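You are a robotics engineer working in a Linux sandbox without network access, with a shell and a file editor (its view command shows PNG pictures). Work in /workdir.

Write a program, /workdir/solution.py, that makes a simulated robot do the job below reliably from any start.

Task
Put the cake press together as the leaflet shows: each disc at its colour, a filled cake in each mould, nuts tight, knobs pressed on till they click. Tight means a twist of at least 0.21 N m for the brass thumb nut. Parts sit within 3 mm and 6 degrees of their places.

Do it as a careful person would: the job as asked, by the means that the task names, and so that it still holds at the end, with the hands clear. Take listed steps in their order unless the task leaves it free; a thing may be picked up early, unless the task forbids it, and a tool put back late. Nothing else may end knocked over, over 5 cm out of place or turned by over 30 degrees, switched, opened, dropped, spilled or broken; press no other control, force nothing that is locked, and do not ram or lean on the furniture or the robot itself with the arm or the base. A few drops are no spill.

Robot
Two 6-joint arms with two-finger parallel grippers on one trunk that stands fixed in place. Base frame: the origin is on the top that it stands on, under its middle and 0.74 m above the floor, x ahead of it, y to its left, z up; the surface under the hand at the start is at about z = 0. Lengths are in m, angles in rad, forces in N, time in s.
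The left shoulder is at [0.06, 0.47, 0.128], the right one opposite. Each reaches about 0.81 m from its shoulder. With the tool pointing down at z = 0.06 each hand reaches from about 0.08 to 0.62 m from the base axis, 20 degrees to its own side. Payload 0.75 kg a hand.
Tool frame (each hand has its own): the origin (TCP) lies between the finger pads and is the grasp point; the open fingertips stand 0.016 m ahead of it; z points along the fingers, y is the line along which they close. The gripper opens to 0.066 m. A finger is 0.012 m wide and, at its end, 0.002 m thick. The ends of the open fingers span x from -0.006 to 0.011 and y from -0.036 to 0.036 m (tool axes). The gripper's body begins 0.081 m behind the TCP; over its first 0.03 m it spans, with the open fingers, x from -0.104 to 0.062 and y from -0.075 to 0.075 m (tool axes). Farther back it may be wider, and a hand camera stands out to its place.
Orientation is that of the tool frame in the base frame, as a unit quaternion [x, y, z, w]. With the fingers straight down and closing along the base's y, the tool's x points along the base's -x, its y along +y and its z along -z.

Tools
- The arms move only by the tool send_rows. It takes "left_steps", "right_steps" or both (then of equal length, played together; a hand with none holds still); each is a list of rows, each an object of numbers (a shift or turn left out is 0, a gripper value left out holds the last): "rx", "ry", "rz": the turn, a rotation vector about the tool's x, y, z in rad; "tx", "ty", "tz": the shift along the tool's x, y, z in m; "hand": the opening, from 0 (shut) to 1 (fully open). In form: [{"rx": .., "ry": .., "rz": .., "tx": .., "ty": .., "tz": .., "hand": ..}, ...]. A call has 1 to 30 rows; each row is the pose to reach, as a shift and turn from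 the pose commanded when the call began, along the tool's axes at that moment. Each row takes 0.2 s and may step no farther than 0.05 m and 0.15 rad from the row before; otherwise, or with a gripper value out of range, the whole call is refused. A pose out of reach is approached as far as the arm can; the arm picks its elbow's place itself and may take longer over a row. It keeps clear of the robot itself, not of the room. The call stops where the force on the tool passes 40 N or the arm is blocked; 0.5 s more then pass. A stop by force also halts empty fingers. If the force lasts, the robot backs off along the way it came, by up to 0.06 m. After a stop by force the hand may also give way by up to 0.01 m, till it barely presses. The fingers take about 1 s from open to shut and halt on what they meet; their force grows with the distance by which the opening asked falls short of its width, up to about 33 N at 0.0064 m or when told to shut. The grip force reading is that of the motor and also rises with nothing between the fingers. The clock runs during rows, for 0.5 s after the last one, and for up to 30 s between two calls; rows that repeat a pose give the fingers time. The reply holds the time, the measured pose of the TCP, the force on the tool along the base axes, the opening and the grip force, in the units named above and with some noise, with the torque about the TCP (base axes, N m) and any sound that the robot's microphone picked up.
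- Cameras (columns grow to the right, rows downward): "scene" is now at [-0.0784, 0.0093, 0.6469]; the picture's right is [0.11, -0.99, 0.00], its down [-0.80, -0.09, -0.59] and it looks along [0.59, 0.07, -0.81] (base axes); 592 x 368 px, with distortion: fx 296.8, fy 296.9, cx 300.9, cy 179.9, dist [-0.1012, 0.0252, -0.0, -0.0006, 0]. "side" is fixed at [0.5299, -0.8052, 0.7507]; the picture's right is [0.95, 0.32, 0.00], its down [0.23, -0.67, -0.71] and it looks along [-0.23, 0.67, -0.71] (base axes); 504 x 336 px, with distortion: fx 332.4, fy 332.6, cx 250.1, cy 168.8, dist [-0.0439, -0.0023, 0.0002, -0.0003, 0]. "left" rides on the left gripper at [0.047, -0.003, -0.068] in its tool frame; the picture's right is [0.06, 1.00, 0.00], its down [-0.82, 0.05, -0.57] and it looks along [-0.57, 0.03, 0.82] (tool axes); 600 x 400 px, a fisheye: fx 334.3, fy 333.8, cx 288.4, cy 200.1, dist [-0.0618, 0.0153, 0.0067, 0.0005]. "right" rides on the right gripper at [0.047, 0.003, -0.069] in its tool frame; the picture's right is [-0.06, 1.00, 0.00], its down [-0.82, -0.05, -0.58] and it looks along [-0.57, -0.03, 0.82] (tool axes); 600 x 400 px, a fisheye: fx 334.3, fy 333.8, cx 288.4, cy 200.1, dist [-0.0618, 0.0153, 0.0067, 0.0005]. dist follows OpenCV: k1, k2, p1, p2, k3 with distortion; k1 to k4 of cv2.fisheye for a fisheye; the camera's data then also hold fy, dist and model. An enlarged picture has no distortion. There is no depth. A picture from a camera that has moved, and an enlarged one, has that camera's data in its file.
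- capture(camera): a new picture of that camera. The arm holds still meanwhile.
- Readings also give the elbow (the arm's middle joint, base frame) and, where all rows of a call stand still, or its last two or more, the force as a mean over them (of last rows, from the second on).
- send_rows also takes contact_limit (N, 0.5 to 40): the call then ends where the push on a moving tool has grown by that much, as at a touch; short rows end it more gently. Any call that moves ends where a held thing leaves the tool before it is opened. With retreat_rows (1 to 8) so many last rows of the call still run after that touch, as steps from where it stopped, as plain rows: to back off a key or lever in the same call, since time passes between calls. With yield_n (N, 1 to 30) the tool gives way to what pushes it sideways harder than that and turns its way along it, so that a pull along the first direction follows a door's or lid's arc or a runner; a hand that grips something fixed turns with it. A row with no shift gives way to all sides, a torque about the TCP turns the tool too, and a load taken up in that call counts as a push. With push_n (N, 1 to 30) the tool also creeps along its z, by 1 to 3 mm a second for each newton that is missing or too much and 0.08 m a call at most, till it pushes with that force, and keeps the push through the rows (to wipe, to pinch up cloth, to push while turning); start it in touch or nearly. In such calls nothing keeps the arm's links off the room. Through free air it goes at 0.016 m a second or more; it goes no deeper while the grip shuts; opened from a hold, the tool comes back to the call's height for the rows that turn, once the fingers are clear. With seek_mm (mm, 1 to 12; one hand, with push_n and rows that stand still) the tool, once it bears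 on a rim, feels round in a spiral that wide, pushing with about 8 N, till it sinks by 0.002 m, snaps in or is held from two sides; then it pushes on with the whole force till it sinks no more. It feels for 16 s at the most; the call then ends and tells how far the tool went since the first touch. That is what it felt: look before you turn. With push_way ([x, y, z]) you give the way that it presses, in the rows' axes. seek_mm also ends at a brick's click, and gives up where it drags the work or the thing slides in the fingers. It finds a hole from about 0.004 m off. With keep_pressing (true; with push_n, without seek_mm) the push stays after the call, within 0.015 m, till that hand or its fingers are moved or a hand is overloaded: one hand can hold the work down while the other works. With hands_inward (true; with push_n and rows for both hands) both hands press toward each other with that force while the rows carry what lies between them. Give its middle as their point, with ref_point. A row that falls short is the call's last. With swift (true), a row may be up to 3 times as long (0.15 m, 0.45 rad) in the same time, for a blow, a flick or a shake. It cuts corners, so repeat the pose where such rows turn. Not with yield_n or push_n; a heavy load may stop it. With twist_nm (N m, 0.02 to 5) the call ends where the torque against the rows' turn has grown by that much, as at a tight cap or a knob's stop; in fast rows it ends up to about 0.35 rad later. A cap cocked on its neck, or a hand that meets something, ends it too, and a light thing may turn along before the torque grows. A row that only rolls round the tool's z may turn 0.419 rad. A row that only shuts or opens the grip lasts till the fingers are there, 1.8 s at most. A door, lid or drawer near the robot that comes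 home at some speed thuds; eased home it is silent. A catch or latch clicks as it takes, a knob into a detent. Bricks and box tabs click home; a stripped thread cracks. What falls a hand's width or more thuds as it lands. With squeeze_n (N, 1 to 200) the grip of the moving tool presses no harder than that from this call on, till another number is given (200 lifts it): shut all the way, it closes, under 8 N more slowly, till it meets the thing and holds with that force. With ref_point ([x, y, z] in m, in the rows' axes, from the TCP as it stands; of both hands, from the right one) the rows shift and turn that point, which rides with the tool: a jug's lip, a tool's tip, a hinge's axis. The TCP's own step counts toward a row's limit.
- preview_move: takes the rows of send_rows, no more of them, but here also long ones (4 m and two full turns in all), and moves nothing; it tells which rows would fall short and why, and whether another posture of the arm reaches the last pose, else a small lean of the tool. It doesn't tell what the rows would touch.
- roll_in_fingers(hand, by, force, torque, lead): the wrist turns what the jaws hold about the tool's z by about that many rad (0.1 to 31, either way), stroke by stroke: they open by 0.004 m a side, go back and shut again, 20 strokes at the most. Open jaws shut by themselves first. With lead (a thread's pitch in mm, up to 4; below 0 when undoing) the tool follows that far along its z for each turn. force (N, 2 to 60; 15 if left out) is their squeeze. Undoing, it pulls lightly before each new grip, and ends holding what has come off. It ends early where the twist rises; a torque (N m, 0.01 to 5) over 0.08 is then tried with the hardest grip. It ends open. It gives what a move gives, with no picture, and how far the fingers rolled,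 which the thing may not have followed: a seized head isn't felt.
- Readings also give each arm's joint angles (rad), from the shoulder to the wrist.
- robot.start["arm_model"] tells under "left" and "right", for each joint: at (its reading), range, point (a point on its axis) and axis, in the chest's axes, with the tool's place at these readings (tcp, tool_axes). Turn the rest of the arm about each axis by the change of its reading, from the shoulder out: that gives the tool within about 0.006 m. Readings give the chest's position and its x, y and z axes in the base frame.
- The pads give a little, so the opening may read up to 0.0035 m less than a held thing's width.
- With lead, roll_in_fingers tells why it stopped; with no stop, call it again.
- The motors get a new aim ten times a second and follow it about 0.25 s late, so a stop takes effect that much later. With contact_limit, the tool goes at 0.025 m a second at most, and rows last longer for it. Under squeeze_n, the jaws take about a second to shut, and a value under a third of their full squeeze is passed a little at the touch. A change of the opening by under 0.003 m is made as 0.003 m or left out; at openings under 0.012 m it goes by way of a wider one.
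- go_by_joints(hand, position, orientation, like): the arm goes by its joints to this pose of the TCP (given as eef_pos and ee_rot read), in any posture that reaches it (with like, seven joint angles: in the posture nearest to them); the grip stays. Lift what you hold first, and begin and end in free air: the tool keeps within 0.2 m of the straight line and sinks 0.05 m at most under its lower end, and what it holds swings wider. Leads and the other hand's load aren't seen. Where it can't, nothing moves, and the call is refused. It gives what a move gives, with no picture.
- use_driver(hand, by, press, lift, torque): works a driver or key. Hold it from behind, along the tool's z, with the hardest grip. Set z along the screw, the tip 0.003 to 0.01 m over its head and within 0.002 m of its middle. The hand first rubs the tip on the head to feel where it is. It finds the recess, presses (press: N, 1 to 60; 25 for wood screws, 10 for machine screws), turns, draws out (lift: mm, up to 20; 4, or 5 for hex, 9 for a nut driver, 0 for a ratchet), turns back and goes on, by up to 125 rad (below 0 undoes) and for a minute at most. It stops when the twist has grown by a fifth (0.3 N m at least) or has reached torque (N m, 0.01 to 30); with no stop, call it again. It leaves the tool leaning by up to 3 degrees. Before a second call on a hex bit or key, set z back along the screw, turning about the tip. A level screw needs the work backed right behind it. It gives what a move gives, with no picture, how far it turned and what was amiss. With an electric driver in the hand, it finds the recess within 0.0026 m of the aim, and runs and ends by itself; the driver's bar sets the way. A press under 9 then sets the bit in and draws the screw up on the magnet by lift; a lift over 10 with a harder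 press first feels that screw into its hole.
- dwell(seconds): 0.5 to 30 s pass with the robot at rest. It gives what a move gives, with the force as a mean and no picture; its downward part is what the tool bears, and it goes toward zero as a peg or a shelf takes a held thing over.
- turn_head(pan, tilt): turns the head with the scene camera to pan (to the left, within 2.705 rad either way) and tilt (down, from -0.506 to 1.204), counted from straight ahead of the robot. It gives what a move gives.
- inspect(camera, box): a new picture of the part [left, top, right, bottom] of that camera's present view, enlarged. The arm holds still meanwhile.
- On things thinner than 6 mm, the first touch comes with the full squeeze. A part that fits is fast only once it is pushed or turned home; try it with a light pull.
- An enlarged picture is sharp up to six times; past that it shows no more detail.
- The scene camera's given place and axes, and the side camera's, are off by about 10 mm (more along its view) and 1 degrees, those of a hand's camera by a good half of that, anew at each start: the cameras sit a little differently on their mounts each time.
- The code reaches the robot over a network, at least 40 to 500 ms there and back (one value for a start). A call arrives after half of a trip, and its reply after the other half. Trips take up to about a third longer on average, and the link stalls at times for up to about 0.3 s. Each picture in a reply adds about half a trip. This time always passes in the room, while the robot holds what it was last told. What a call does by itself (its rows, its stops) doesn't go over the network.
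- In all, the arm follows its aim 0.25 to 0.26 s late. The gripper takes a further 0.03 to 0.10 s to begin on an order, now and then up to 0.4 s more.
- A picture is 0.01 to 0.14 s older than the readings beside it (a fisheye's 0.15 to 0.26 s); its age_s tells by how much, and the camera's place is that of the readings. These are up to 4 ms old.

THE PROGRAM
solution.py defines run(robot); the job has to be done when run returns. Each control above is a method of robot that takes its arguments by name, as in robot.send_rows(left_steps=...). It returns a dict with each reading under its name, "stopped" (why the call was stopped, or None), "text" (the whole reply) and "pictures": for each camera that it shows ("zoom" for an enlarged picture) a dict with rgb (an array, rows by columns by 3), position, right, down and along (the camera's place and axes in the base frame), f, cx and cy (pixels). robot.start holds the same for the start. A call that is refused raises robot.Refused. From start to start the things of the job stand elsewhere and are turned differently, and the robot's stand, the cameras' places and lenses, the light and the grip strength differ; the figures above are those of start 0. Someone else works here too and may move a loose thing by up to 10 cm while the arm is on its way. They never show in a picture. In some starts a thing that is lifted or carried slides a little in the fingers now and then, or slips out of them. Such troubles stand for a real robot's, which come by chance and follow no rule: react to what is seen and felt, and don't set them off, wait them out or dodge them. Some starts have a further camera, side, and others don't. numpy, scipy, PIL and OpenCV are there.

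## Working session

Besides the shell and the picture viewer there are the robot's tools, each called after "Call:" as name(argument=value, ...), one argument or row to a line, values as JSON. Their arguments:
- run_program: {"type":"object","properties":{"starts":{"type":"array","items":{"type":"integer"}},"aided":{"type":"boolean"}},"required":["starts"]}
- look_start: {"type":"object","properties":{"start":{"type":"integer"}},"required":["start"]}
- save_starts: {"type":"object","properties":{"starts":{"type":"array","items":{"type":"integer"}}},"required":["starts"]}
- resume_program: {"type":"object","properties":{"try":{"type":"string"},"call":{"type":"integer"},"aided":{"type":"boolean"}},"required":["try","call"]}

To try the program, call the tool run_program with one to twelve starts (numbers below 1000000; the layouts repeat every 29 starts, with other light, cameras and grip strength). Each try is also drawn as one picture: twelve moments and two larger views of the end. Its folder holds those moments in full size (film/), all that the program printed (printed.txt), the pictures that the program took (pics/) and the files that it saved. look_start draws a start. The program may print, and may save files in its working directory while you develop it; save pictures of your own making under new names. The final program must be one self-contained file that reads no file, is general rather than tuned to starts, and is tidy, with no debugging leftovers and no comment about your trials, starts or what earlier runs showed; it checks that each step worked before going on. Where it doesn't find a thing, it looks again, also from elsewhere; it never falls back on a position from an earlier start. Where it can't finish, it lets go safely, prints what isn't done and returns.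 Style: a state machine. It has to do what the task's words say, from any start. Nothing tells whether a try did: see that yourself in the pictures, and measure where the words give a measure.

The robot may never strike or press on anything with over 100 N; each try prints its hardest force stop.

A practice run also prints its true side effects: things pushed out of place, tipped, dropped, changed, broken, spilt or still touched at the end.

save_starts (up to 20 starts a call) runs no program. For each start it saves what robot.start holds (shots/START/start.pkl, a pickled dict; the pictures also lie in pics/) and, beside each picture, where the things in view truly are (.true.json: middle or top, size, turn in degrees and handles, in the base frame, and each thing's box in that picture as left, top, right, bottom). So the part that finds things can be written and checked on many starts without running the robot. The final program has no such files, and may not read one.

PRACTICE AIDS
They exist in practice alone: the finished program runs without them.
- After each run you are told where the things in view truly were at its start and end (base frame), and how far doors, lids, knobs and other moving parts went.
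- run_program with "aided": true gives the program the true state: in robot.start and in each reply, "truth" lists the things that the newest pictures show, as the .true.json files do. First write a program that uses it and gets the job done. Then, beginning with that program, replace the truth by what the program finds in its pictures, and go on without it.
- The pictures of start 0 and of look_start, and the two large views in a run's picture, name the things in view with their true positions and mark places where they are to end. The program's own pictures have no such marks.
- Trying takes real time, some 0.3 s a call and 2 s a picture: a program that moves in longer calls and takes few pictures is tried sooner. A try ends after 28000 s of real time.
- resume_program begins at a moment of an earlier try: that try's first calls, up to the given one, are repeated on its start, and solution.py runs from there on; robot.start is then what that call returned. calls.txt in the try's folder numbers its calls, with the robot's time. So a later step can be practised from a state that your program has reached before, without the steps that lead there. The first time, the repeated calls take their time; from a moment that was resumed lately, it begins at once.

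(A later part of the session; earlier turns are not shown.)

```bash
cd /workdir; cat src/25_parts.py src/60_plan.py
```

```text
STATIONS = (82, 0, -82)
POSTS = (138, -138)
MARK_X = -43
SHOULDERS = {"left": (60, 470), "right": (60, -470)}


def plate_shape():
    shape = Shape().box((-55.9, 42.1), (-158.1, 158.1), (0, 15.8)).box((-13, 13), (-180, 180), (0, 9))
    for z in (1.4, 15.1):
        shape.rectangle((-55.3, 41.4), (-157.5, 157.5), z, spacing=3)
    for y in STATIONS:
        shape.rectangle((MARK_X - 8, MARK_X + 8.1), (y - 22, y + 22), 16.4)
        shape.cylinder(4.8, 16, 20, (0, y)).cylinder(3.15, 16, 22.3, (0, y), outlined=False)
        shape.circle(4.8, 20, (0, y)).circle(3.15, 22.3, (0, y))
    for y in POSTS:
        shape.cylinder(9, 16, 102.1, (0, y)).cylinder(3.8, 102.1, 124, (0, y))
        shape.circle(9, 16.3, (0, y)).circle(9, 102.1, (0, y)).circle(3, 125, (0, y))
    return shape


def bar_shape():
    shape = Shape().box((-16, 16), (-155, 155), (0, 12))
    for z in (0, 12):
        shape.rectangle((-16, 16), (-155, 155), z, spacing=3)
    for y in STATIONS + POSTS:
        shape.circle(7.05 if y in STATIONS else 4.7, 12, (0, y))
    return shape


def cake_shape(radius, widest, squash=1.0):
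    slope = np.arange(-90, 91, 10) * DEG
    shape = Shape(roughness=2).cylinder(24, 0, 26, outlined=False)
    return shape.turned(radius - 8 + 8 * np.cos(slope), widest + 13 * np.sin(slope), squash)


def knob_shape():
    shape = Shape(1.5, roughness=1.2).turned((10.3, 15.8, 15.8, 14, 8), (0, 10.8, 20, 25, 27))
    for radius, low, high in ((15.9, 10.8, 20), (14, 20, 25), (10.3, 0, 10.8)):
        shape.cylinder(radius, low, high, outlined=False)
    return shape.circle(3.5, 0).circle(10.3, 0).circle(14, 25)


def tray_shape():
    shape = Shape().box((-128, 128), (-55, 55), (0, 4))
    for side in (-1, 1):
        shape.box(sorted((side * 116, side * 128)), (-55, 55), (0, 12))
        shape.box((-128, 128), sorted((side * 44, side * 55)), (0, 12))
    return shape


def stand_shape():
    """The fixed parts of the robot: the feet of the arms and of the head's mast."""
    shape = Shape().cylinder(50, 0, 42, outlined=False).cylinder(31, 0, 107, outlined=False)
    shape.box((-34, 34), (-34, 34), (0, 62))
    for x, y in SHOULDERS.values():
        inward = -np.sign(y)
        shape.cylinder(101, 0, 10, (x, y), outlined=False).cylinder(72, 0, 85, (x, y), outlined=False)
        shape.cylinder(60, 0, 165, (x, y), outlined=False).box((x - 200, x), (y - 55, y + 55), (0, 80))
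        shape.line((x - 42, y + inward * 101.3, 0), (x + 42, y + inward * 101.3, 0))
        shape.line((x - 42, y + inward * 101.3, 0), (x - 88, y + inward * 55.3, 0))
        shape.line((x + 42, y + inward * 101.3, 0), (x + 101.3, y + inward * 42, 0))
        shape.line((x + 101.5, y - 42, 10), (x + 101.5, y + 42, 10))
    return shape


PLATE = plate_shape()
STAND = stand_shape()
MAST = Shape().box((-18, 18), (-18, 18), (0, 600))
MAST_POSE = pose(rotation([0, -18.8 * DEG, 0]), (-0.003, 0, 0.105))
TRAY = tray_shape()
TRAY_FLOOR = 0.004
LEAFLET = (Shape(6).box((0, 100), (-212, 212), (0, 300)).line((0, -212, 0), (0, 212, 0))
           .line((0, -212, 0), (0, -212, 250)).line((0, 212, 0), (0, 212, 250)))
LEAFLET_LEAN = 30.5 * DEG
WALL = Shape().box((750, 900), (-900, 900), (0, 900))
TABLE = np.array([[-0.075, -0.64], [0.74, 0.64]])
WOOD = np.array([0.75, 0.60, 0.40])
PASTRY = np.array([0.97, 0.88, 0.57])


@dataclass(frozen=True, eq=False)
class Kind:
    """A kind of part: what it looks like, how it is held and where it goes (m)."""

    name: str
    shape: Shape
    places: tuple   # along the plate, in mm
    ring: tuple     # radius and height of its clearest circle
    width: float    # between the fingers
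    hold: float     # height of the fingertips over its underside
    seat: float     # height of its underside when in place
    entry: float    # height of its underside where it meets what it fits onto
    mass: float
    fall: float = 0.0    # how far over its seat it is when the fingers near what it goes into
    perch: float = 0.0   # how far over its seat it rests till it is screwed or pressed home
    halts: tuple = ()      # heights of its underside at which it may catch on the way down
    leeway: float = 1.0    # how far off centre it may stay, if nothing else keeps it in the middle
    squeeze: float = 200   # the hardest grip that it bears, in N
    rests: tuple = ()      # how it lies after a fall: its tilt in degrees, and how high its origin is then

    @property
    def height(self):
        return self.shape.bounds()[1][2]

    @property
    def middle(self):
        """The middle of its widest piece."""
        return UP * (np.mean(self.shape.cylinders[0][3:5]) if self.shape.cylinders else self.height / 2)

    def resting_poses(self, spot, step):
        """Every way, to a step in degrees, in which it can rest with its middle over a spot."""
        poses = []
        for tilt, height in ((0, 0), *self.rests):
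            for yaw in range(0, 360, step) if tilt % 180 else [0]:
                turn = rotation(yaw * DEG * UP) @ rotation([tilt * DEG, 0, 0])
                poses.append(pose(turn, spot + height * UP - turn @ self.middle * (1, 1, 0)))
        return poses


DISC = Kind("disc", Shape().cylinder(25.6, 1.2, 11.7).cylinder(23.8, 11.7, 14, outlined=False)
            .circle(5.5, 0).circle(25.6, 1.2).circle(25.6, 11.7).circle(23.8, 14),
            STATIONS, (0.0255, 0.012), width=0.0512, hold=0.004, seat=0.016, entry=0.0225, mass=0.03,
            rests=((90, 0.0256), (180, 0.014)))
MOULD = Kind("mould", Shape().cylinder(28.9, 0, 50, bore=26.55)
             .circle(28.9, 0).circle(26.55, 0).circle(28.9, 50).circle(26.55, 50),
             STATIONS, (0.028, 0.05), width=0.0578, hold=0.032, seat=0.016, entry=0.03, mass=0.08,
             halts=(0.023,), rests=((90, 0.029),))
CAKE = Kind("cake", cake_shape(24, 9),
            STATIONS, (0.026, 0.013), width=0.048, hold=0.0125, seat=0.03, entry=0.066, mass=0.04, fall=0.029,
            leeway=0.0016, squeeze=6)
PLUNGER = Kind("plunger", Shape().cylinder(25.6, 0.5, 11.7).cylinder(5.95, 11.7, 101)
               .cylinder(3.85, 101, 110).cylinder(2, 110, 114, outlined=False)
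               .circle(25.6, 0.5).circle(25.6, 11.7).circle(5.95, 11.7).circle(5.95, 101),
               STATIONS, (0.0256, 0.0117), width=0.0119, hold=0.06, seat=0.056, entry=0.066, mass=0.06,
               halts=(0.06,), leeway=0.0013, rests=((102, 0.0273),))
BAR = Kind("bar", bar_shape(),
           (0,), (0.007, 0.012), width=0.032, hold=0.003, seat=0.102, entry=0.17, mass=0.25,
           halts=(0.16, 0.151, 0.144))
NUT = Kind("nut", Shape(1.5).cylinder(14.3, 7.8, 18.1).cylinder(9, 0, 7.8)
           .circle(4.3, 0).circle(9, 0).circle(14.3, 7.8).circle(14.3, 18.1).circle(4.3, 18.1),
           POSTS, (0.0143, 0.018), width=0.029, hold=0.007, seat=0.114, entry=0.125, mass=0.04, perch=0.0075,
           rests=((47, 0.0058), (90, 0.0146), (180, 0.0181)))
KNOB = Kind("knob", knob_shape(),
            STATIONS, (0.0165, 0.018), width=0.032, hold=0.01, seat=0.157, entry=0.17, mass=0.02, perch=0.002,
            leeway=0.0018, rests=((90, 0.016), (180, 0.027)))
KINDS = (DISC, MOULD, CAKE, PLUNGER, BAR, NUT, KNOB)
LOBED_NUT = (Shape(1.2).cylinder(13.6, 6, 18.1, outlined=False).cylinder(9, 0, 6).circle(4.3, 0).circle(9, 0)
             .lobes(14.1, 0.5, 12, 6).lobes(14.1, 0.5, 12, 18.1).circle(4.3, 18.1))
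HELD_CAKE = cake_shape(24, 9, 0.89)
SUNK_CAKE = cake_shape(23.5, 12)   # as it looks at the bottom of a mould
MOULD_MOUTH = Shape().cylinder(60, 49, 50, bore=27, outlined=False)


@dataclass(eq=False)
class Thing:
    """A shape at a pose in the room."""

    shape: Shape
    frame: np.ndarray
    kind: Kind = None
    colour: np.ndarray = None
    match: float = 0.0   # the share of its outline that a picture bore out

    @property
    def place(self):
        return self.frame[:3, 3]

    @property
    def centre(self):
        return apply(self.frame, self.kind.middle)

    @property
    def axis(self):
        return self.frame[:3, 2]

    @property
    def tilt(self):
        return np.arccos(np.clip(self.frame[2, 2], -1, 1))

    @property
    def fallen(self):
        return self.frame[2, 2] < 0.8

    @property
    def on_side(self):
        return abs(self.frame[2, 2]) < 0.8

    def moved(self, motion):
        return replace(self, frame=motion @ self.frame)

    def distance(self, points):
        return self.shape.distance(apply(inverse(self.frame), points))


def balls_in(xs, ys, zs, radius):
    """Balls (x, y, z, radius) that fill a box given in millimetres."""
    axes = [np.linspace(low + 0.7 * radius, high - 0.7 * radius, max(2, round((high - low) / radius / 1.5)))
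            for low, high in (xs, ys, zs)]
    return np.array([(*centre, radius) for centre in itertools.product(*axes)]) * MM


def part_balls(part):
    """Balls that fill a part, in the frame that its pose is given in."""
    balls = [balls_in(*(box.T / MM), 6) for box in part.shape.boxes]
    for _, _, radius, low, high, _ in part.shape.cylinders:
        for z in np.linspace(low, high, int((high - low) / 0.012) + 2):
            rim = Shape(12).circle(radius / MM, z / MM).points
            balls.append(np.c_[rim, np.zeros(len(rim))])
    balls = np.vstack(balls)
    return np.c_[apply(part.frame, balls[:, :3]), balls[:, 3]]


# ---------------------------------------------------------------------------
# Planning grasps and ways
# ---------------------------------------------------------------------------

DOWNWARD = np.diag([-1.0, 1.0, -1.0])
PAD = np.array([0.002, 0.0, 0.012])   # the middle of what the fingers grip with, in the tool's frame
TIP = 0.0158
TIP_MIDDLE = np.array([0.0033, 0.0, TIP])
AMPLE = 0.016                         # more clearance than this is no better
HOVER = 0.025
CEILING = 0.4                         # the tool climbs no higher on its ways
EASY_REACH = 0.56                     # farther out the arm no longer keeps its height well
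DETOUR = 4.0                          # what setting a part down on the way costs
LEANS = np.arange(-30, 41, 10) * DEG   # of the tool against a part's axis
ALL_LEANS = np.arange(-170, 181, 10) * DEG
BRACE_PAD = np.array([0.002, 0.0, 0.005])
BRACE_LEAN = 78.5 * DEG               # the lower edges of the fingers lie flat on the bar
BRACE_HEIGHT = 0.1255                 # of the pads, with the fingers just over the bar


def finger_balls():
    """Balls on the skin of one finger, with y counted from the inner face of its tip."""
    heights = (-60, -48, -37, -15, 15)
    sides = ((-29, -27, -20.6, -12.8, -1.7), (27, 27, 18.7, 14.4, 8.3), (6, 6, 6, 4, 1), (28, 28, 26, 16, 1.5))
    balls = []
    for z in (15, 10, 4, -3, -10, -18, -27, -37, -48, -60):
        back, front, inner, outer = (np.interp(z, heights, side) for side in sides)
        for x in np.linspace(back, front, int((front - back) / 9) + 2):
            balls += [(x, y, z, 0.8) for y in np.linspace(inner, outer, int((outer - inner) / 12) + 2)]
    return np.array(balls) * MM


FINGER_BALLS = finger_balls()
RAIL = ((-32, 31), (-75, 75), (-102, -70))
BRACKET = ((-102, -30), (-24, 24), (-140, -84))
BRACKET_END = ((-120, -90), (-24, 24), (-140, -98))
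LENS = ((28, 62), (-15, 15), (-100, -65))
HAND_BALLS = np.vstack([balls_in(*RAIL, 12), balls_in(*BRACKET, 14), balls_in(*BRACKET_END, 14), balls_in(*LENS, 9),
                        np.array([(0, 0, z, 42) for z in (-130, -165, -200)]) * MM])
ARM_FOOT = Shape().cylinder(115, -128, -42)   # what the robot keeps its hand out of, from the shoulder
GRIPPER = (Shape().box(*RAIL).box(*BRACKET).box(*BRACKET_END).box(*LENS).cylinder(42, -240, -100)
           .box((-29, 27), (-45, 45), (-70, -37)).box((-21, 19), (-43, 43), (-37, -15))
           .box((-13, 15), (-33, 33), (-15, 0)).box((-7, 12), (-25, 25), (0, 16)))


def gripper_balls(opening):
    finger = FINGER_BALLS + (0, opening / 2, 0, 0)
    return np.vstack([finger, finger * (1, -1, 1, 1), HAND_BALLS])


def clearances(arm, postures, balls, obstacles, floor=0):
    """How far balls that ride on the tool, and the forearm, stay from the obstacles."""
    frames = arm.base @ joint_frames(postures)
    tools, elbows, wrists = frames[:, 6], frames[:, None, 2, :3, 3], frames[:, None, 4, :3, 3]
    forearms = wrists + np.linspace(0.1, 1, 8)[:, None] * (elbows - wrists)
    centres = np.hstack([balls[:, :3] @ tools[:, :3, :3].transpose(0, 2, 1) + tools[:, None, :3, 3], forearms])
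    radii = np.r_[balls[:, 3], np.full(8, 0.042)]
    heights = centres[..., 2] - radii - floor
    gaps = np.where((radii > 0.005) | (heights < MM), heights, 2 * AMPLE)
    middles = centres.mean(0)
    sweeps = length(centres - middles).max(0) + radii
    for thing in obstacles:
        near = thing.distance(middles) < sweeps + 2 * AMPLE
        if near.any():
            gaps[:, near] = np.minimum(gaps[:, near], thing.distance(centres[:, near]) - radii[near])
    return np.minimum(gaps.min(1), 2 * AMPLE)


def wrists_at(arm, tools):
    """Where the wrist is, from the shoulder, for poses of the tool."""
    return ((inverse(arm.base) @ tools) @ (0, 0, -HAND, 1))[..., :3]


def within_reach(arm, tools):
    """Which poses of the tool the arm can take."""
    wrists = wrists_at(arm, tools)
    joints, (low, high) = arm.joints_for(tools), arm.limits
    return (length(wrists) < REACH) & (length(wrists[..., :2]) > 0.1) & ((low < joints) & (joints < high)).all(-1)


@dataclass(frozen=True)
class Grip:
    """How a kind of part is held: at a lean against its axis, and maybe in a makeshift way."""

    kind: Kind
    lean: float = 0.0
    wide: bool = False      # across its widest piece
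    shallow: bool = False   # with the edges of the fingers only, which keeps them off what is behind it

    @property
    def makeshift(self):
        return self.wide or self.shallow

    @property
    def width(self):
        return 2 * self.kind.ring[0] if self.wide else self.kind.width

    @cached_property
    def tool(self):
        """The tool's pose in the frame of the part."""
        kind = self.kind
        pad, height = PAD * (kind is not NUT, 0, 1), kind.middle[2] if self.wide else kind.hold + TIP - PAD[2]
        if abs(self.lean) > np.pi / 2:
            height = min(height, kind.height - 0.008)
        across = upright((0.009 - pad[0]) * self.shallow, 0, height, np.pi / 2 * (kind is BAR))
        return across @ pose(rotation([0, -self.lean, 0]) @ DOWNWARD) @ pose(place=-pad)


def grips_on(part):
    grips = [Grip(part.kind, lean) for lean in (ALL_LEANS if part.fallen else LEANS)]
    if part.kind is PLUNGER:
        grips += [replace(grip, wide=True) for grip in grips[::2] if abs(grip.lean) > 60 * DEG]
    if part.kind in (NUT, KNOB):
        grips += [Grip(part.kind, lean, shallow=True) for lean in LEANS if lean < 0]
    return grips


def lean_cost(lean):
    return abs(lean) * (1 + 2 * abs(lean))


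@dataclass
class Stance:
    """A pose of the tool at a part, and the poses that lead away from it into free air."""

    arm: Arm
    way: np.ndarray
    opening: float
    cost: float

    @property
    def tool(self):
        return self.way[0]

    @property
    def gate(self):
        return self.way[-1]


def upward(tool, rise):
    return [shifted(tool, z * UP) for z in (0, 0.012, 0.006 + rise / 2, rise)]


def best_stance(arm, ways, openings, obstacles):
    """Of the ways to a part, the one with the most room and the least strain on the arm, or None."""
    ways = np.array(ways)
    ways = ways[within_reach(arm, ways).all(1) & (ways[:, 0, 2, 2] < 0)]
    if not len(ways):
        return None
    postures = arm.joints_for(ways)
    stretch = np.maximum(length(wrists_at(arm, ways)).mean(1) - EASY_REACH, 0) / 0.015
    slant = np.arccos(np.minimum(-ways[:, 0, 2, 2], 1))
    strain = 0.25 * np.abs(postures[:, 0, 5]) + 0.5 * np.abs(postures[:, 0, 3]) + stretch ** 2 + 2.5 * lean_cost(slant)
    best = None
    for narrowing, opening in enumerate(np.minimum(openings, FULL_OPENING)):
        if best is None or best.cost > 2 * narrowing:
            joints, balls = postures.reshape(-1, 6), gripper_balls(opening)
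            room = np.minimum(clearances(arm, joints - arm.geometry.zeros, balls, [Thing(ARM_FOOT, arm.base)], -1),
                              clearances(arm, joints, balls, obstacles)).reshape(len(ways), -1)
            costs = strain + 2 * narrowing + 12 * np.maximum(1 - room[:, 1:].min(1) / AMPLE, 0) ** 2
            costs[room.min(1) < 0.001] = np.inf
            if costs.min() < (best.cost if best else np.inf):
                best = Stance(arm, ways[costs.argmin()], opening, costs.min())
    return best


def headings(kind):
    """The turns about a part's axis that leave it looking the same."""
    return [upright(0, 0, 0, angle * DEG) for angle in range(0, 360, 180 if kind is BAR else 10)]


def pick_stance(arm, part, grip, obstacles):
    kind = part.kind
    rise = max(kind.height - kind.hold, part.fallen * kind.width / 2) + HOVER
    ways = [upward(part.frame @ heading @ grip.tool, rise) for heading in headings(kind)]
    return best_stance(arm, ways, grip.width + np.array([0.014, 0.007]), obstacles)


def place_stance(arm, grip, goal, final, obstacles):
    """The stance that puts a part at the goal, as the arm holds it or else as that grip would."""
    kind, tool = grip.kind, inverse(arm.held.frame) if arm.held else grip.tool
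    goal = shifted(goal, final * kind.fall * UP)
    rise = kind.entry + 0.012 - goal[2, 3] if final else HOVER
    ways = [upward(goal @ heading @ tool, rise) for heading in headings(kind)]
    return best_stance(arm, ways, grip.width + np.array([0.012, 0.007]), obstacles)


def easiest_pick(arms, part, obstacles):
    """The best stance of either arm at a part, or None."""
    stances = [(pick_stance(arm, part, grip, obstacles), grip.lean) for grip in grips_on(part) for arm in arms]
    return min(stances, key=lambda pair: pair[0].cost + 10 * lean_cost(pair[1]) if pair[0] else np.inf)[0]


def brace_stance(arm, bench, index):
    """How the arm holds a plunger's rod from the front, with its fingertips just over the bar."""
    turn = rotation([0, -BRACE_LEAN, 0]) @ DOWNWARD
    way = [pose(turn, shift - turn @ BRACE_PAD) for shift in ((0, 0, 0), (-0.012, 0, 0.012), (-0.03, 0, 0.02))]
    obstacles = bench.all_but(bench.seated[PLUNGER, index], bench.seated[BAR, 0])
    rods = [bench.plate.frame @ upright(0, STATIONS[index] * MM, BRACE_HEIGHT, heading)
            for heading in span(25 * DEG, 5 * DEG)]
    stances = filter(None, (best_stance(arm, [rod @ way], [0.03], obstacles) for rod in rods))
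    return min(stances, key=lambda stance: stance.cost + abs(stance.tool[1, 2]), default=None)


@dataclass
class Transfer:
    """One trip of a part in one hand: to its seat (final), or to a free spot for a new grip."""

    part: Thing
    grip: Grip
    pick: Stance
    goal: np.ndarray
    final: bool
    cost: float
    brace: Stance = None


def with_brace(things, brace):
    return things + [Thing(GRIPPER, brace.tool)] if brace else things


def perched(part, seat):
    """Whether a nut or a knob rests on its stud or rod already."""
    return part.kind.perch > 0 and part.tilt < COCKED and length(part.place - seat[:3, 3]) < part.kind.perch + 0.005


def free_spots(bench, part, arms, reach, wanted, count):
    """Places on the table with the wanted room round them, and about within that reach of the arms."""
    spots = np.array(list(itertools.product(np.arange(0.04, 0.6, 0.01), span(0.52, 0.01), [0.005])))
    room = np.min([thing.distance(spots) for thing in bench.all_but(part)], 0)
    stretch = np.max([length(spots[:, :2] - arm.shoulder[:2, 3]) for arm in arms], 0)
    costs = np.where(room > 0.042, np.maximum(stretch, reach) - 2 * np.minimum(room, wanted), np.inf)
    chosen = []
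    while len(chosen) < count and costs.min() < np.inf:
        chosen.append(spots[costs.argmin()] * (1, 1, 0))
        costs[length(spots - chosen[-1]) < 0.7 * wanted] = np.inf
    return chosen


def stopovers(arms, bench, part):
    """Poses in which the part can be set down for a new grip: for the other arm, or to turn it up step by step."""
    frames = [upright(*spot) for spot in free_spots(bench, part, arms, 0.54, 0.075, 6)]
    for arm in arms if part.fallen else ():
        for spot in free_spots(bench, part, [arm], 0.33, 0.13, 2):
            frames += part.kind.resting_poses(spot, 60)
    return [frame for frame in frames if all(
        thing.distance(part_balls(replace(part, frame=frame))[:, :3]).min() > 0.008 for thing in bench.all_but(part))]


def resting_place(arms, bench, transfer):
    """Where the part of a transfer can best be put down again: where it was taken from, or at a free spot."""
    part = transfer.part

    def cost(frame):
        stance = place_stance(transfer.pick.arm, transfer.grip, frame, False, bench.things)
        return stance.cost + DETOUR * (frame is not part.frame) if stance else np.inf

    if part.kind in (CAKE, BAR):
        return part.frame
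    frames = [part.frame] * (not bench.on_plate(part)) + stopovers(arms, bench, part)
    return min(frames, key=cost, default=part.frame)


def plan_transfer(arms, bench, parts, index, failures):
    """The first trip of the cheapest way for one of the parts to its seat, or None.

    failures counts how often each grip has gone wrong with each arm.
    """
    kind = parts[0].kind
    seat = bench.seat_of(kind, index)
    parts = [part for part in parts if length(part.place[:2] - seat[:2, 3]) < 0.03] or parts
    braces = {arm: brace_stance(other, bench, index) for arm, other in (arms, arms[::-1]) if kind is KNOB}

    @cache
    def seating(grip, arm):
        unfit = grip.makeshift or grip.lean not in LEANS or (kind is NUT and grip.lean)
        if unfit or (kind is KNOB and not braces[arm]):
            return None
        stance = place_stance(arm, grip, seat, True, with_brace(bench.things, braces.get(arm)))
        return stance and replace(stance, cost=stance.cost + 7 * (kind is not CAKE) * lean_cost(grip.lean))

    def first_trip(part, stops):
        frames, options = [part.frame, *stops, seat], list(itertools.product(grips_on(part), arms))
        stances = []
        for frame in frames:
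            if frame is seat or (frame is part.frame and perched(part, seat)):
                stances.append([seating(*option) for option in options])
            else:
                stances.append([pick_stance(arm, replace(part, frame=frame), grip, bench.all_but(part))
                                for grip, arm in options])
            if not any(stances[0]):
                return None
        costs = np.array([[stance.cost + failures[grip, arm] ** 2 + 3 * grip.makeshift if stance else np.inf
                           for stance, (grip, arm) in zip(row, options)] for row in stances])
        trips = costs[:, None] + costs + DETOUR
        (cost, *_), (stop, *_) = dijkstra(trips.min(-1), indices=len(stops) + 1, return_predecessors=True)
        if cost == np.inf:
            return None
        choice = trips[0, stop].argmin()
        (grip, arm), final = options[choice], frames[stop] is seat
        return Transfer(part, grip, stances[0][choice], frames[stop], final, cost - DETOUR,
                        braces.get(arm) if final else None)

    def cheapest(transfers):
        return min(filter(None, transfers), key=lambda transfer: transfer.cost, default=None)

    best = cheapest(first_trip(part, []) for part in parts)
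    if kind in (CAKE, BAR) or (best and best.cost < DETOUR + 0.5):
        return best
    return cheapest(first_trip(part, stopovers(arms, bench, part)) for part in parts)


def climb(arm, tool, height):
    """Joint angles that raise the tool to a height, drawing it in where the reach runs out."""
    postures = []
    for z in np.linspace(0, max(height - tool[2, 3], 0), 12):
        local = inverse(arm.base) @ shifted(tool, z * UP)
        wrist = apply(local, -HAND * UP)
        excess = length(wrist[:2]) - np.sqrt(max(REACH ** 2 - wrist[2] ** 2, 0.01))
        postures.append(joints_at(shifted(local, -max(excess, 0) * unit(wrist * (1, 1, 0)))))
    return np.array(postures)


def plan_way(arm, goal, obstacles):
    """Three legs of joint angles that take the tool up, across and down to the goal, no higher than needed."""
    start = arm.tool
    balls = gripper_balls(arm.opening)
    if arm.held:
        balls = np.vstack([balls, part_balls(arm.held)])
    ways, lowest = [], max(start[2, 3], goal[2, 3])
    for height in np.arange(lowest, max(lowest + MM, CEILING), 0.015):
        up, down = climb(arm, start, height), climb(arm, goal, height)[::-1]
        across = np.linspace(up[-1], down[0], int(np.abs(down[0] - up[-1]).max() / 0.02) + 2)
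        room = clearances(arm, across, balls, obstacles)
        ends = clearances(arm, np.vstack([up, down]), balls, obstacles)
        ways.append((min(room.min(), ends.min() + AMPLE), (up, across, down)))
        if room.min() > 1.2 * AMPLE:
            break
    room, way = max(ways, key=lambda way: way[0])
    if room < 0.006:
        raise Setback(f"no clear way for the {arm.hand} arm")
    return way
```

```bash
cd /workdir; cat src/35_measure.py src/50_bench.py
```

```text
SURE = 0.7   # a match that leaves no doubt about what is seen
COCKED = 9 * DEG
GOLDEN_ANGLE = 2.39996   # steps of this turn spread evenly round a circle


def visible_edges(thing, view, others):
    """The thing's edges, in the room's frame, that the view shows past the other things."""
    eye = view.camera[:3, 3]
    points, tangents = thing.shape.outline(apply(inverse(thing.frame), eye))
    points, tangents = apply(thing.frame, points), tangents @ thing.frame[:3, :3].T
    seen = view.shows(view.project(points))
    for other in others:
        if other is not thing and seen.any():
            back = inverse(other.frame)
            seen[seen] = ~other.shape.hides(apply(back, eye), apply(back, points[seen]), 1.5 * MM)
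    return np.hstack([points, tangents])[seen]


def span(limit, step):
    return np.arange(-round(limit / step), round(limit / step) + 1) * step


def twists(**spans):
    """All twists that combine the given values of x, y, z, rx, ry and rz."""
    values = [spans.get(name, (0,)) for name in ("x", "y", "z", "rx", "ry", "rz")]
    return np.array(list(itertools.product(*values)), float)


def register(things, view, pivot, spread, others=(), trials=None, blur=2.0, tries=1):
    """The motion that brings the things to where the view shows them.

    They may shift along and turn about the pivot's axes, each by about its spread. The fit
    begins with the trial twists that look most like the picture. Returns the motion, the
    share of the outline that the picture bears out, and the twist's covariance.
    """
    others = [other for other in others if other not in things]
    spread = np.maximum(spread, 1e-7)
    before, back = inverse(view.camera) @ pivot, inverse(pivot)

    def motion(twist):
        return pivot @ nudged(np.eye(4), twist) @ back

    def outline_at(twist):
        moved = [thing.moved(motion(twist)) for thing in things]
        edges = np.vstack([visible_edges(thing, view, moved + others) for thing in moved])
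        undo = back @ inverse(motion(twist))
        return Outline(view, apply(undo, edges[:, :3]), edges[:, 3:] @ undo[:3, :3].T,
                       lambda unknowns: before @ nudged(np.eye(4), unknowns))

    starts = [np.zeros(6)]
    if trials is not None:
        outline = outline_at(starts[0]).thinned(200)
        if len(outline.points):
            starts = outline.promising(trials, blur, tries)
    best = np.eye(4), 0.0, np.diag(spread ** 2)
    roughness = things[0].shape.roughness
    for twist in starts:
        for reaches in ((2.5 * blur, 2 * blur, 1.5 * blur, 3), (3, 2, 2, 1.5)):
            outline = outline_at(twist)
            twist, covariance = fit([outline], twist, spread, np.maximum(reaches, 1.5 * roughness ** 2))
        if len(outline.points) >= 12:
            match = outline.matched(twist, 1.2 * roughness).sum() / (len(outline.points) + 6)
            if match > best[1]:
                best = motion(twist), match, covariance
    return best


def measure(thing, view, spread, others=(), axes=None, **search):
    """The thing where the view shows it; it turns about its own origin."""
    motion, match, _ = register([thing], view, pose(axes, thing.place), spread, others, **search)
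    return replace(thing.moved(motion), match=match)


def nut_by_lobes(nut, view, spread, axes=None, **spans):
    """The nut where a view from close by shows its lobes. It is sought over the spans, at any turn."""
    seen = measure(replace(nut, shape=LOBED_NUT), view, (*spread, 0.5), axes=axes,
                   trials=twists(rz=span(12 * DEG, 6 * DEG), **spans), tries=4)
    return replace(seen, shape=nut.shape)


def best_of(sights):
    return max(sights, key=lambda seen: seen.match)


def shows_pattern(disc, view):
    """Whether the face that a disc turns upward has the fine relief of a pattern."""
    steps = span(0.02, 0.0004)
    grid = np.dstack([*np.meshgrid(steps, steps), np.full((len(steps), len(steps)), 0.006)])
    face = np.log(sample(view.rgb, view.project(disc.centre + grid)).sum(-1) + 10)
    relief = np.abs(cv2.GaussianBlur(face, (0, 0), 1) - cv2.GaussianBlur(face, (0, 0), 3))
    return np.percentile(relief[np.abs(length(grid[..., :2]) - 0.015) < 0.004], 85) > 0.02


def sharpened(part, view):
    """The measured part with what only a view from close by tells: a nut's lobes, and which side of a disc is up."""
    close = view.close_to(part.centre)
    if close and part.kind is NUT:
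        return best_of([part, nut_by_lobes(part, view, (0.0005, 0.0005, 0.0005, 0, 0), part.frame[:3, :3])])
    if part.kind is DISC and not part.on_side and part.fallen == (not close or shows_pattern(part, view)):
        return replace(part, frame=part.frame @ pose(rotation([np.pi, 0, 0]), DISC.height * UP))
    return part


def floor_at(x, y, things):
    """The height of the flat surface on which a part would rest at a spot."""
    return max((z for z in (TRAY_FLOOR, BAR.height, DISC.seat) for thing in things
                if thing.distance([x, y, z - MM]) < 0), default=0)


def best_rest(part, view, others):
    """The part in that of its resting poses on a flat floor near its place which the view bears out best."""
    x, y, _ = part.centre
    shifts, sights = span(0.012, 0.002), []
    for frame in part.kind.resting_poses((x, y, floor_at(x, y, others)), 20):
        guess = replace(part, frame=frame)
        trials = twists(x=shifts, y=shifts, rz=span(7 * DEG * guess.on_side, 7 * DEG))
        motion, match, _ = register([guess], view, upright(x, y), (0.01, 0.01, 0, 0, 0, 0.3 * guess.on_side),
                                    others, trials, blur=2.5, tries=1 if guess.on_side else 3)
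        sights.append(replace(guess.moved(motion), match=match))
    return best_of(sights)


def gaps_under(part, shifts, things):
    """How far the part stays from the table and the things after each of the shifts."""
    points = part_balls(part)[:, :3] + np.reshape(shifts, (-1, 1, 3))
    return np.min([points[..., 2], *(thing.distance(points) for thing in things)], (0, 2))


def set_on(part, eye, things):
    """The part, moved along the line of sight till it touches the table or one of the things."""
    sight = part.centre - eye
    shifts = np.arange(-0.03, 0.06, MM)[:, None] * sight / sight[2]
    sunk = np.maximum(-gaps_under(part, shifts, things), 0)
    return replace(part, frame=shifted(part.frame, shifts[(shifts[:, 2] + 10 * sunk).argmin()]))


def best_slant(part, view, others):
    """The part at whatever slant the view bears out best, as when it leans on one of the others."""
    kind, centre, eye = part.kind, part.centre, view.camera[:3, 3]
    shifts = twists(x=span(0.014, 0.002), y=span(0.014, 0.002))[:, :3] @ view.camera[:3, :3].T
    offsets = view.project(centre + shifts) - view.project(centre)
    blur, guesses = max(2, round(length(offsets[1] - offsets[0]) / 2)), []
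    for index, height in enumerate(np.linspace(1, -1, 400)):
        turn = rotation(GOLDEN_ANGLE * index * UP) @ rotation([np.arccos(height), 0, 0])
        guess = replace(part, frame=pose(turn, centre - turn @ kind.middle))
        if view.close_to(centre):
            guess = set_on(guess, eye, others)
        edges = visible_edges(guess, view, ())
        outline = Outline(view, edges[:, :3], edges[:, 3:], inverse).thinned(100)
        if len(edges):
            pixels, normals = outline.drawn(view.camera)
            scores = view.agreement(pixels + offsets[:, None], normals, blur).mean(1)
            guesses.append(replace(guess, frame=shifted(guess.frame, shifts[scores.argmax()]), match=scores.max()))
    sights = []
    for guess in sorted(guesses, key=lambda guess: -guess.match)[:12]:
        motion, match, _ = register([guess], view, pose(guess.frame[:3, :3], guess.centre),
                                    (0.006, 0.006, 0.006, 0.15, 0.15, 0), others, blur=blur)
        seen = replace(guess.moved(motion), match=match)
        if not view.close_to(centre):
            seen = set_on(seen, eye, others)
        elif abs(gaps_under(seen, 0 * UP, others)[0]) > 0.004:
            seen.match = 0
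        sights.append(seen)
    return best_of(sights)


def best_pose(part, view, others):
    """The part as the view shows it: at rest on a flat floor, unless it clearly leans on something near it."""
    plain = view.without_relief() if part.kind is DISC and view.close_to(part.centre) else view
    resting = sharpened(best_rest(part, plain, others), view)
    near = [other for other in others if other.distance(part.centre) < max(part.kind.height, part.kind.width)]
    if resting.match > 0.8 or not near:
        return resting
    leaning = sharpened(best_slant(part, plain, near), view)
    return leaning if leaning.match > max(resting.match + 0.12, 0.6) else resting


def part_in_fingers(part, view, tool):
    """The held part where the view shows it: as it was grasped, unless it has clearly slid or turned."""
    kind, axes = part.kind, tool[:3, :3]
    if kind is CAKE:
        return measure(part, view, (0.003, 0, 0, 0, 0, 0), axes=axes, trials=twists(x=span(0.004, 0.0005)))
    if kind is NUT:
        side = unit(np.cross(axes[:, 1], part.axis))
        axes = np.c_[side, np.cross(part.axis, side), part.axis]
        sights = [nut_by_lobes(part, view, (0.003, 0.0005, 0, 0, 0), axes, x=span(0.002, 0.0005)),
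                  nut_by_lobes(part, view, (0.005, 0.0005, 0.01, 0.01, 0.3), axes,
                               x=span(0.008, 0.001), z=span(0.006, 0.002), ry=span(0.42, 0.07))]
    else:
        yaw = 0.02 * (kind is BAR)
        slides = twists(x=span(0.005, 0.0005), z=np.arange(-0.002, max(kind.height - kind.hold, 0.0145), MM))
        slides[:, 0] -= slides[:, 2] * axes[2, 0]
        sights = [measure(part, view, (0.003, 0.001 * (kind is BAR), 0, 0, 0, yaw), axes=axes),
                  *(measure(part, view, (0.005, 0.0005, 0.02, 0.005, 0.1, yaw), axes=axes, trials=trials, tries=3)
                    for trials in (None, slides))]
    best = sights[0]
    for count, seen in enumerate(sights[1:], 1):
        if seen.distance(apply(tool, PAD)) < 0 and seen.match > best_of(sights[:count]).match + 0.1:
            best = seen
    return best


def nut_on_stud(nut, seat, view):
    """The nut on the stud of that seat, where the view shows it: straight, unless it clearly hangs askew."""
    nut = replace(nut, frame=upright(*seat[:2, 3], nut.place[2]))
    shifts, tilts = span(0.001, 0.001), span(0.56, 0.07)
    straight = nut_by_lobes(nut, view, (0.001, 0.001, 0.01, 0, 0), x=shifts, y=shifts, z=span(0.005, 0.001))
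    if straight.match > SURE:
        return straight
    askew = nut_by_lobes(nut, view, (0.003, 0.003, 0.01, 0.3, 0.3), x=2 * shifts, y=2 * shifts, z=3 * shifts,
                         rx=tilts, ry=tilts)
    return askew if askew.tilt > COCKED and askew.match > straight.match + 0.08 else straight


def cake_in(mould, view):
    """The cake that lies in the mould, where the view shows it, or None if the mould is empty."""
    cake = Thing(SUNK_CAKE, upright(*mould.place[:2], CAKE.seat), CAKE)
    colour = colour_at(view, apply(cake.frame, Shape().circle(12, 24).points))
    if colour.max() < 0.25 or hue_gap(colour, PASTRY) > 0.09:
        return None
    return measure(cake, view.unshaded(), (0.003, 0.003, 0, 0, 0, 0), [Thing(MOULD_MOUTH, mould.frame)],
                   trials=twists(x=span(0.004, 0.001), y=span(0.004, 0.001)))


def colour_at(view, points):
    """The median colour at points of the room, with the table's wood as the measure."""
    pixels = view.project(np.reshape(points, (1, -1, 3)))
    return np.median(sample(view.rgb, pixels)[0], 0) * view.gain


def hue_gap(colour, other):
    """The angle between two colours, whatever their brightness."""
    return float(np.arccos(np.clip(unit(np.add(colour, 0.02)) @ unit(np.add(other, 0.02)), -1, 1)))


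def colour_of(part, view):
    radius, height = (0.018, 0.012) if part.kind is BAR else part.kind.ring
    if part.fallen:
        height = part.kind.middle[2]
    return colour_at(view, apply(part.frame, Shape().circle(0.65 * radius / MM, height / MM).points))


def colour_suits(kind, colour):
    """Whether a part of this kind can have that colour."""
    bright = colour.max()
    glints = bright > 0.95
    return {DISC: bright > 0.25 and colour.min() < 0.7 * bright and hue_gap(colour, WOOD) > 0.15,
            MOULD: 0.1 < bright < 0.75 and hue_gap(colour, WOOD) < 0.25,
            CAKE: bright > 0.5 and hue_gap(colour, PASTRY) < 0.08,
            PLUNGER: bright > 0.65 and hue_gap(colour, (1, 0.95, 0.86)) < 0.1,
            BAR: bright > 0.35 and hue_gap(colour, (1, 0.96, 0.9)) < 0.12,
            NUT: bright > 0.25 and hue_gap(colour, (0.8, 0.67, 0.27)) < 0.2 + 0.1 * glints
            and (glints or hue_gap(colour, WOOD) > 0.08),
            KNOB: bright < 0.45 and hue_gap(colour, (1, 0.95, 0.88)) < 0.15}[kind]


def from_above(views):
    """The table as views from one eye show it, redrawn at a millimetre a pixel."""
    eye = views[0].camera[:3, 3]
    low, high = TABLE[0] - 0.03, TABLE[1] + 0.05
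    xs, ys = (np.arange(high[axis], low[axis], -MM) for axis in (0, 1))
    grid = np.dstack([*np.meshgrid(xs, ys, indexing="ij"), np.zeros((len(xs), len(ys)))])
    rgb, depth = np.zeros(grid.shape, np.float32), np.zeros(grid.shape[:2])
    for view in views:
        pixels = view.project(grid)
        inside = np.minimum(pixels, view.size - 1 - pixels).min(-1) * view.shows(pixels, 1)
        better = inside > depth
        rgb[better], depth[better] = sample(view.rgb, pixels)[better], inside[better]
    plan = View({"rgb": rgb, "f": eye[2] / MM, "position": eye,
                 "cx": (high[1] - eye[1]) / MM, "cy": (high[0] - eye[0]) / MM,
                 "right": (0, -1, 0), "down": (-1, 0, 0), "along": (0, 0, -1)}, blur=0.3)
    plan.blocked = cv2.dilate(np.uint8(depth <= 0), np.ones((5, 5))) > 0
    return plan


def ring_centres(plan, radius, height, count):
    """Where the table from above looks most like a circle of that radius and height."""
    eye = plan.camera[:3, 3]
    size = radius / MM * eye[2] / (eye[2] - height)
    x, y = np.meshgrid(*[span(size + 6, 1)] * 2)
    band = np.exp(-0.5 * ((np.hypot(x, y) - size) / 2) ** 2)
    angle = 2 * np.arctan2(y, x)
    score = sum(cv2.filter2D(plan.directions(1.0)[..., index], -1, band * wave(angle))
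                for index, wave in enumerate((np.cos, np.sin)))
    rows, columns = np.nonzero((score == cv2.dilate(score, np.ones((7, 7)))) & (score > 0))
    best = np.argsort(-score[rows, columns])[:count]
    return plan.on_level(np.c_[columns[best], rows[best]], height)


def on_table(places, margin=0.0):
    places = np.asarray(places)[..., :2]
    return ((TABLE[0] + margin < places) & (places < TABLE[1] - margin)).all(-1)


def unexplained(plan, mask, things):
    """What of a mask lies on the table and is not covered by one of the things."""
    rows, columns = np.nonzero(mask & ~plan.blocked)
    points = plan.on_level(np.c_[columns, rows], 0)
    free = on_table(points + (0.02, 0, 0), 0.04)
    for thing in things:
        back = inverse(thing.frame)
        free[free] = ~thing.shape.hides(apply(back, plan.camera[:3, 3]), apply(back, points[free]), 0.004)
    mask = np.zeros_like(mask)
    mask[rows[free], columns[free]] = True
    return mask


def strange_spots(plan, things, count=8):
    """Where the plan shows something on the table that is neither bare wood nor one of the things."""
    not_wood = unit(plan.rgb * plan.gain + 0.02) @ unit(WOOD + 0.02) < np.cos(0.09)
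    cover = np.float32(unexplained(plan, not_wood, things) | not_wood & plan.changed)
    cover = cv2.GaussianBlur(cover, (0, 0), 10) - cv2.GaussianBlur(cover, (0, 0), 30)
    rows, columns = np.nonzero((cover == cv2.dilate(cover, np.ones((21, 21)))) & (cover > 0.2))
    best = np.argsort(-cover[rows, columns])[:count]
    return plan.on_level(np.c_[columns[best], rows[best]], 0.018)


def recognised(part, plan):
    """Whether the part's outline and colour are good enough for its kind. Notes its colour."""
    part.colour = colour_of(part, plan)
    shades = (1, 0.6) if part.on_side else (1,)
    return part.match > 0.45 and any(colour_suits(part.kind, part.colour / shade) for shade in shades)


def find_upright(plan, kind, fixtures):
    """What looks like parts of a kind that stand on the table or on one of the fixtures."""
    radius, height = kind.ring
    floor = TRAY_FLOOR * (kind is CAKE and all(thing.shape is not TRAY for thing in fixtures))
    trials = twists(x=span(0.008, 0.002), y=span(0.008, 0.002))
    if kind is BAR:
        trials = twists(rz=span(np.pi / 2, 0.5 * DEG))
    found = []
    for x, y, _ in ring_centres(plan, radius, floor + height, 200):
        part = Thing(kind.shape, upright(x, y, floor or floor_at(x, y, fixtures)), kind)
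        known = any(other.match > SURE and other.distance(part.place + 0.006 * UP) < 0 for other in found)
        if not known and on_table(part.place) and colour_suits(kind, colour_of(part, plan)):
            part = measure(part, plan, (0.01, 0.01, 0, 0, 0, 3 * (kind is BAR)), fixtures, trials=trials, tries=3)
            if recognised(part, plan):
                found.append(part)
    return found


def find_strays(plan, kinds, things):
    """What looks like parts of these kinds, however they lie, where the known things don't explain the plan."""
    parts = [best_pose(Thing(kind.shape, pose(place=spot - kind.middle), kind), plan, things)
             for spot in strange_spots(plan, things) for kind in kinds]
    return [part for part in parts if recognised(part, plan)]


# ---------------------------------------------------------------------------
# What stands where on the table
# ---------------------------------------------------------------------------

class Bench:
    """The plate, the fixtures and the parts, as last seen."""

    def __init__(self, robot):
        self.robot = robot
        self.stand = Thing(STAND, np.eye(4))
        self.plate = None
        self.marks = []
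        self.furniture = [self.stand, Thing(MAST, MAST_POSE), Thing(WALL, np.eye(4))]
        self.loose = []
        self.seated = {}
        self.ghosts = []   # what looked like parts, but was not there at a closer look
        self.head_error = np.eye(4)
        self.first_levels = None   # the first overview, to tell what has changed since

    @property
    def fixtures(self):
        return [*self.furniture, self.plate, *self.seated.values()]

    @property
    def things(self):
        return self.fixtures + self.loose

    @property
    def complete(self):
        return not any(self.missing(kind) for kind in KINDS)

    def all_but(self, *excepted):
        return [thing for thing in self.things if thing not in excepted]

    def seat_of(self, kind, index):
        return self.plate.frame @ upright(0, kind.places[index] * MM, kind.seat)

    def strays(self, part, index):
        """How far the foot and the top of a part stand beside the axis of its seat."""
        return apply(part.frame, [0 * UP, part.kind.height * UP])[:, :2] - self.seat_of(part.kind, index)[:2, 3]

    def on_plate(self, part):
        return self.plate.distance(part.place * (1, 1, 0) + 0.005 * UP) < 0

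    def missing(self, kind):
        """How many parts of a kind are neither in place nor known to lie on the table."""
        return len(kind.places) - sum(thing.kind is kind for thing in self.things)

    def enlarged(self, box):
        view = View(self.robot.inspect(camera="scene", box=[int(edge) for edge in box])["pictures"]["zoom"])
        view.camera = self.head_error @ view.given
        return view

    def overview(self):
        """The table from above, pieced together from enlarged pictures of the head's camera."""
        size = View(self.robot.start["pictures"]["scene"]).size
        corners = [np.array(corner) * size * 0.317 for corner in itertools.product(range(3), repeat=2)]
        tiles = [self.enlarged([*corner, *(corner + 0.365 * size)]) for corner in corners]
        if self.plate is None:
            self.find_plate(from_above(tiles))
            for tile in tiles:
                tile.camera = self.head_error @ tile.given
        plan = from_above(tiles)
        levels = np.log(plan.rgb * plan.gain + 0.05)
        if self.first_levels is None:
            self.first_levels = levels
        plan.changed = unexplained(plan, length(levels - self.first_levels) > 0.6, self.seated.values())
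        return plan

    def find_plate(self, plan):
        """Finds the plate and, by it and the feet of the arms, how the head's camera truly sits."""
        shifts = span(0.045, 0.003)
        trials = twists(x=shifts, y=shifts, z=span(0.024, 0.008), rz=span(3 * DEG, DEG))
        motion, match, _ = register([self.stand], plan, upright(0.06, 0), (0.03, 0.03, 0.02, 0, 0, 0.03),
                                    trials=trials, blur=3)
        camera = inverse(motion) @ plan.camera

        bluish = (plan.rgb * plan.gain) @ (-1, 0, 1) > 0
        cover = cv2.blur(np.float32(bluish & ~plan.blocked), (320, 100))
        row, column = np.unravel_index(cover.argmax(), cover.shape)
        x, y, _ = plan.on_level([column, row], 0.016)[0]
        shifts = span(0.03, 0.003)
        trials = twists(x=shifts, y=shifts, rz=span(20 * DEG, DEG))
        plate = measure(Thing(PLATE, upright(x + 0.007, y)), plan, (0.03, 0.03, 0.02, 0.03, 0.03, 0.3),
                        trials=trials, blur=3, tries=3)
        if min(match, plate.match) < 0.3:
            raise Setback("the base plate was not found")

        x, y, _ = apply(inverse(motion), plate.place)
        placings = ((self.stand.moved(motion), lambda twist: inverse(nudged(camera, twist[:6]))),
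                    (plate, lambda twist: inverse(nudged(camera, twist[:6]))
                     @ upright(x + twist[6], y + twist[7], 0, twist[8])))
        outlines, pixels = [], []
        for thing, placing in placings:
            edges = visible_edges(thing, plan, ())
            pixels.append(plan.project(edges[:, :3]))
            outlines.append(Outline(plan, apply(inverse(thing.frame), edges[:, :3]),
                                    edges[:, 3:] @ thing.frame[:3, :3], placing))
        spread = np.array([0.03] * 8 + [1.0])
        twist = least_squares(lambda twist: np.concatenate(
            [(outline.pixels(twist) - seen).ravel() for outline, seen in zip(outlines, pixels)]
            + [twist / spread]), np.zeros(9)).x
        twist, _ = fit(outlines, twist, spread, (5, 4, 3, 3, 2, 2, 1.5))
        self.head_error = nudged(camera, twist[:6]) @ inverse(plan.camera)
        self.plate = Thing(PLATE, upright(x + twist[6], y + twist[7], 0, twist[8]))

    def read_marks(self, plan):
        patches = [[(MARK_X, y + aside, 16) for aside in range(-12, 13, 4)] for y in STATIONS]
        self.marks = [colour_at(plan, apply(self.plate.frame, np.array(patch) * MM)) for patch in patches]

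    def find_leaflet(self, plan):
        """The leaflet leans back behind the plate."""
        guess = Thing(LEAFLET, pose(rotation([0, LEAFLET_LEAN, 0]), (0.52, 0, 0)))
        trials = twists(x=span(0.1, 0.005), y=span(0.2, 0.005), rz=span(9 * DEG, 1.5 * DEG))
        leaflet = measure(guess, plan, (0.1, 0.2, 0, 0, 0, 0.2), trials=trials, blur=4, tries=6)
        if leaflet.match > 0.4:
            self.furniture.append(leaflet)

    def find_tray(self):
        """The tray lies under the row of cakes."""
        cakes = np.array([part.place[:2] for part in self.loose if part.kind is CAKE])
        if len(cakes) == len(CAKE.places):
            way = np.linalg.svd(cakes - cakes.mean(0))[2][0]
            self.furniture.append(Thing(TRAY, upright(*cakes.mean(0), 0, np.arctan2(way[1], way[0]))))

    def confirms(self, plan, part):
        """Whether the plan shows the part where it is thought to be."""
        seen = measure(part, plan, (0.002, 0.002, 0, 0, 0, 0), self.things)
        return seen.match > 0.5 and length(seen.place - part.place) < 0.003

    def haunted(self, part):
        """Whether a closer look has shown before that no such part is at its place."""
        return any(ghost.kind is part.kind and length(ghost.centre - part.centre) < 0.02 for ghost in self.ghosts)

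    def admit(self, found):
        """Adds found parts that are missing and that stand apart from all else, the likeliest first."""
        for part in sorted(found, key=lambda part: (self.haunted(part), -part.match)):
            room = min(0.008, 0.7 * part.kind.middle[2])
            free = all(thing.distance(part.centre) > room for thing in self.things if thing.shape is not TRAY)
            if free and self.missing(part.kind) and (part.match > SURE or not self.haunted(part)):
                self.loose.append(part)

    def take_stock(self, plan):
        """Adds what the plan shows of the missing parts."""
        floors = self.fixtures + [part for part in self.loose if part.kind is BAR]
        found = [part for kind in filter(self.missing, KINDS) for part in find_upright(plan, kind, floors)]
        self.admit(part for part in found if part.match > SURE)
        if not self.complete:
            self.admit(found + find_strays(plan, list(filter(self.missing, KINDS)), self.things))
```

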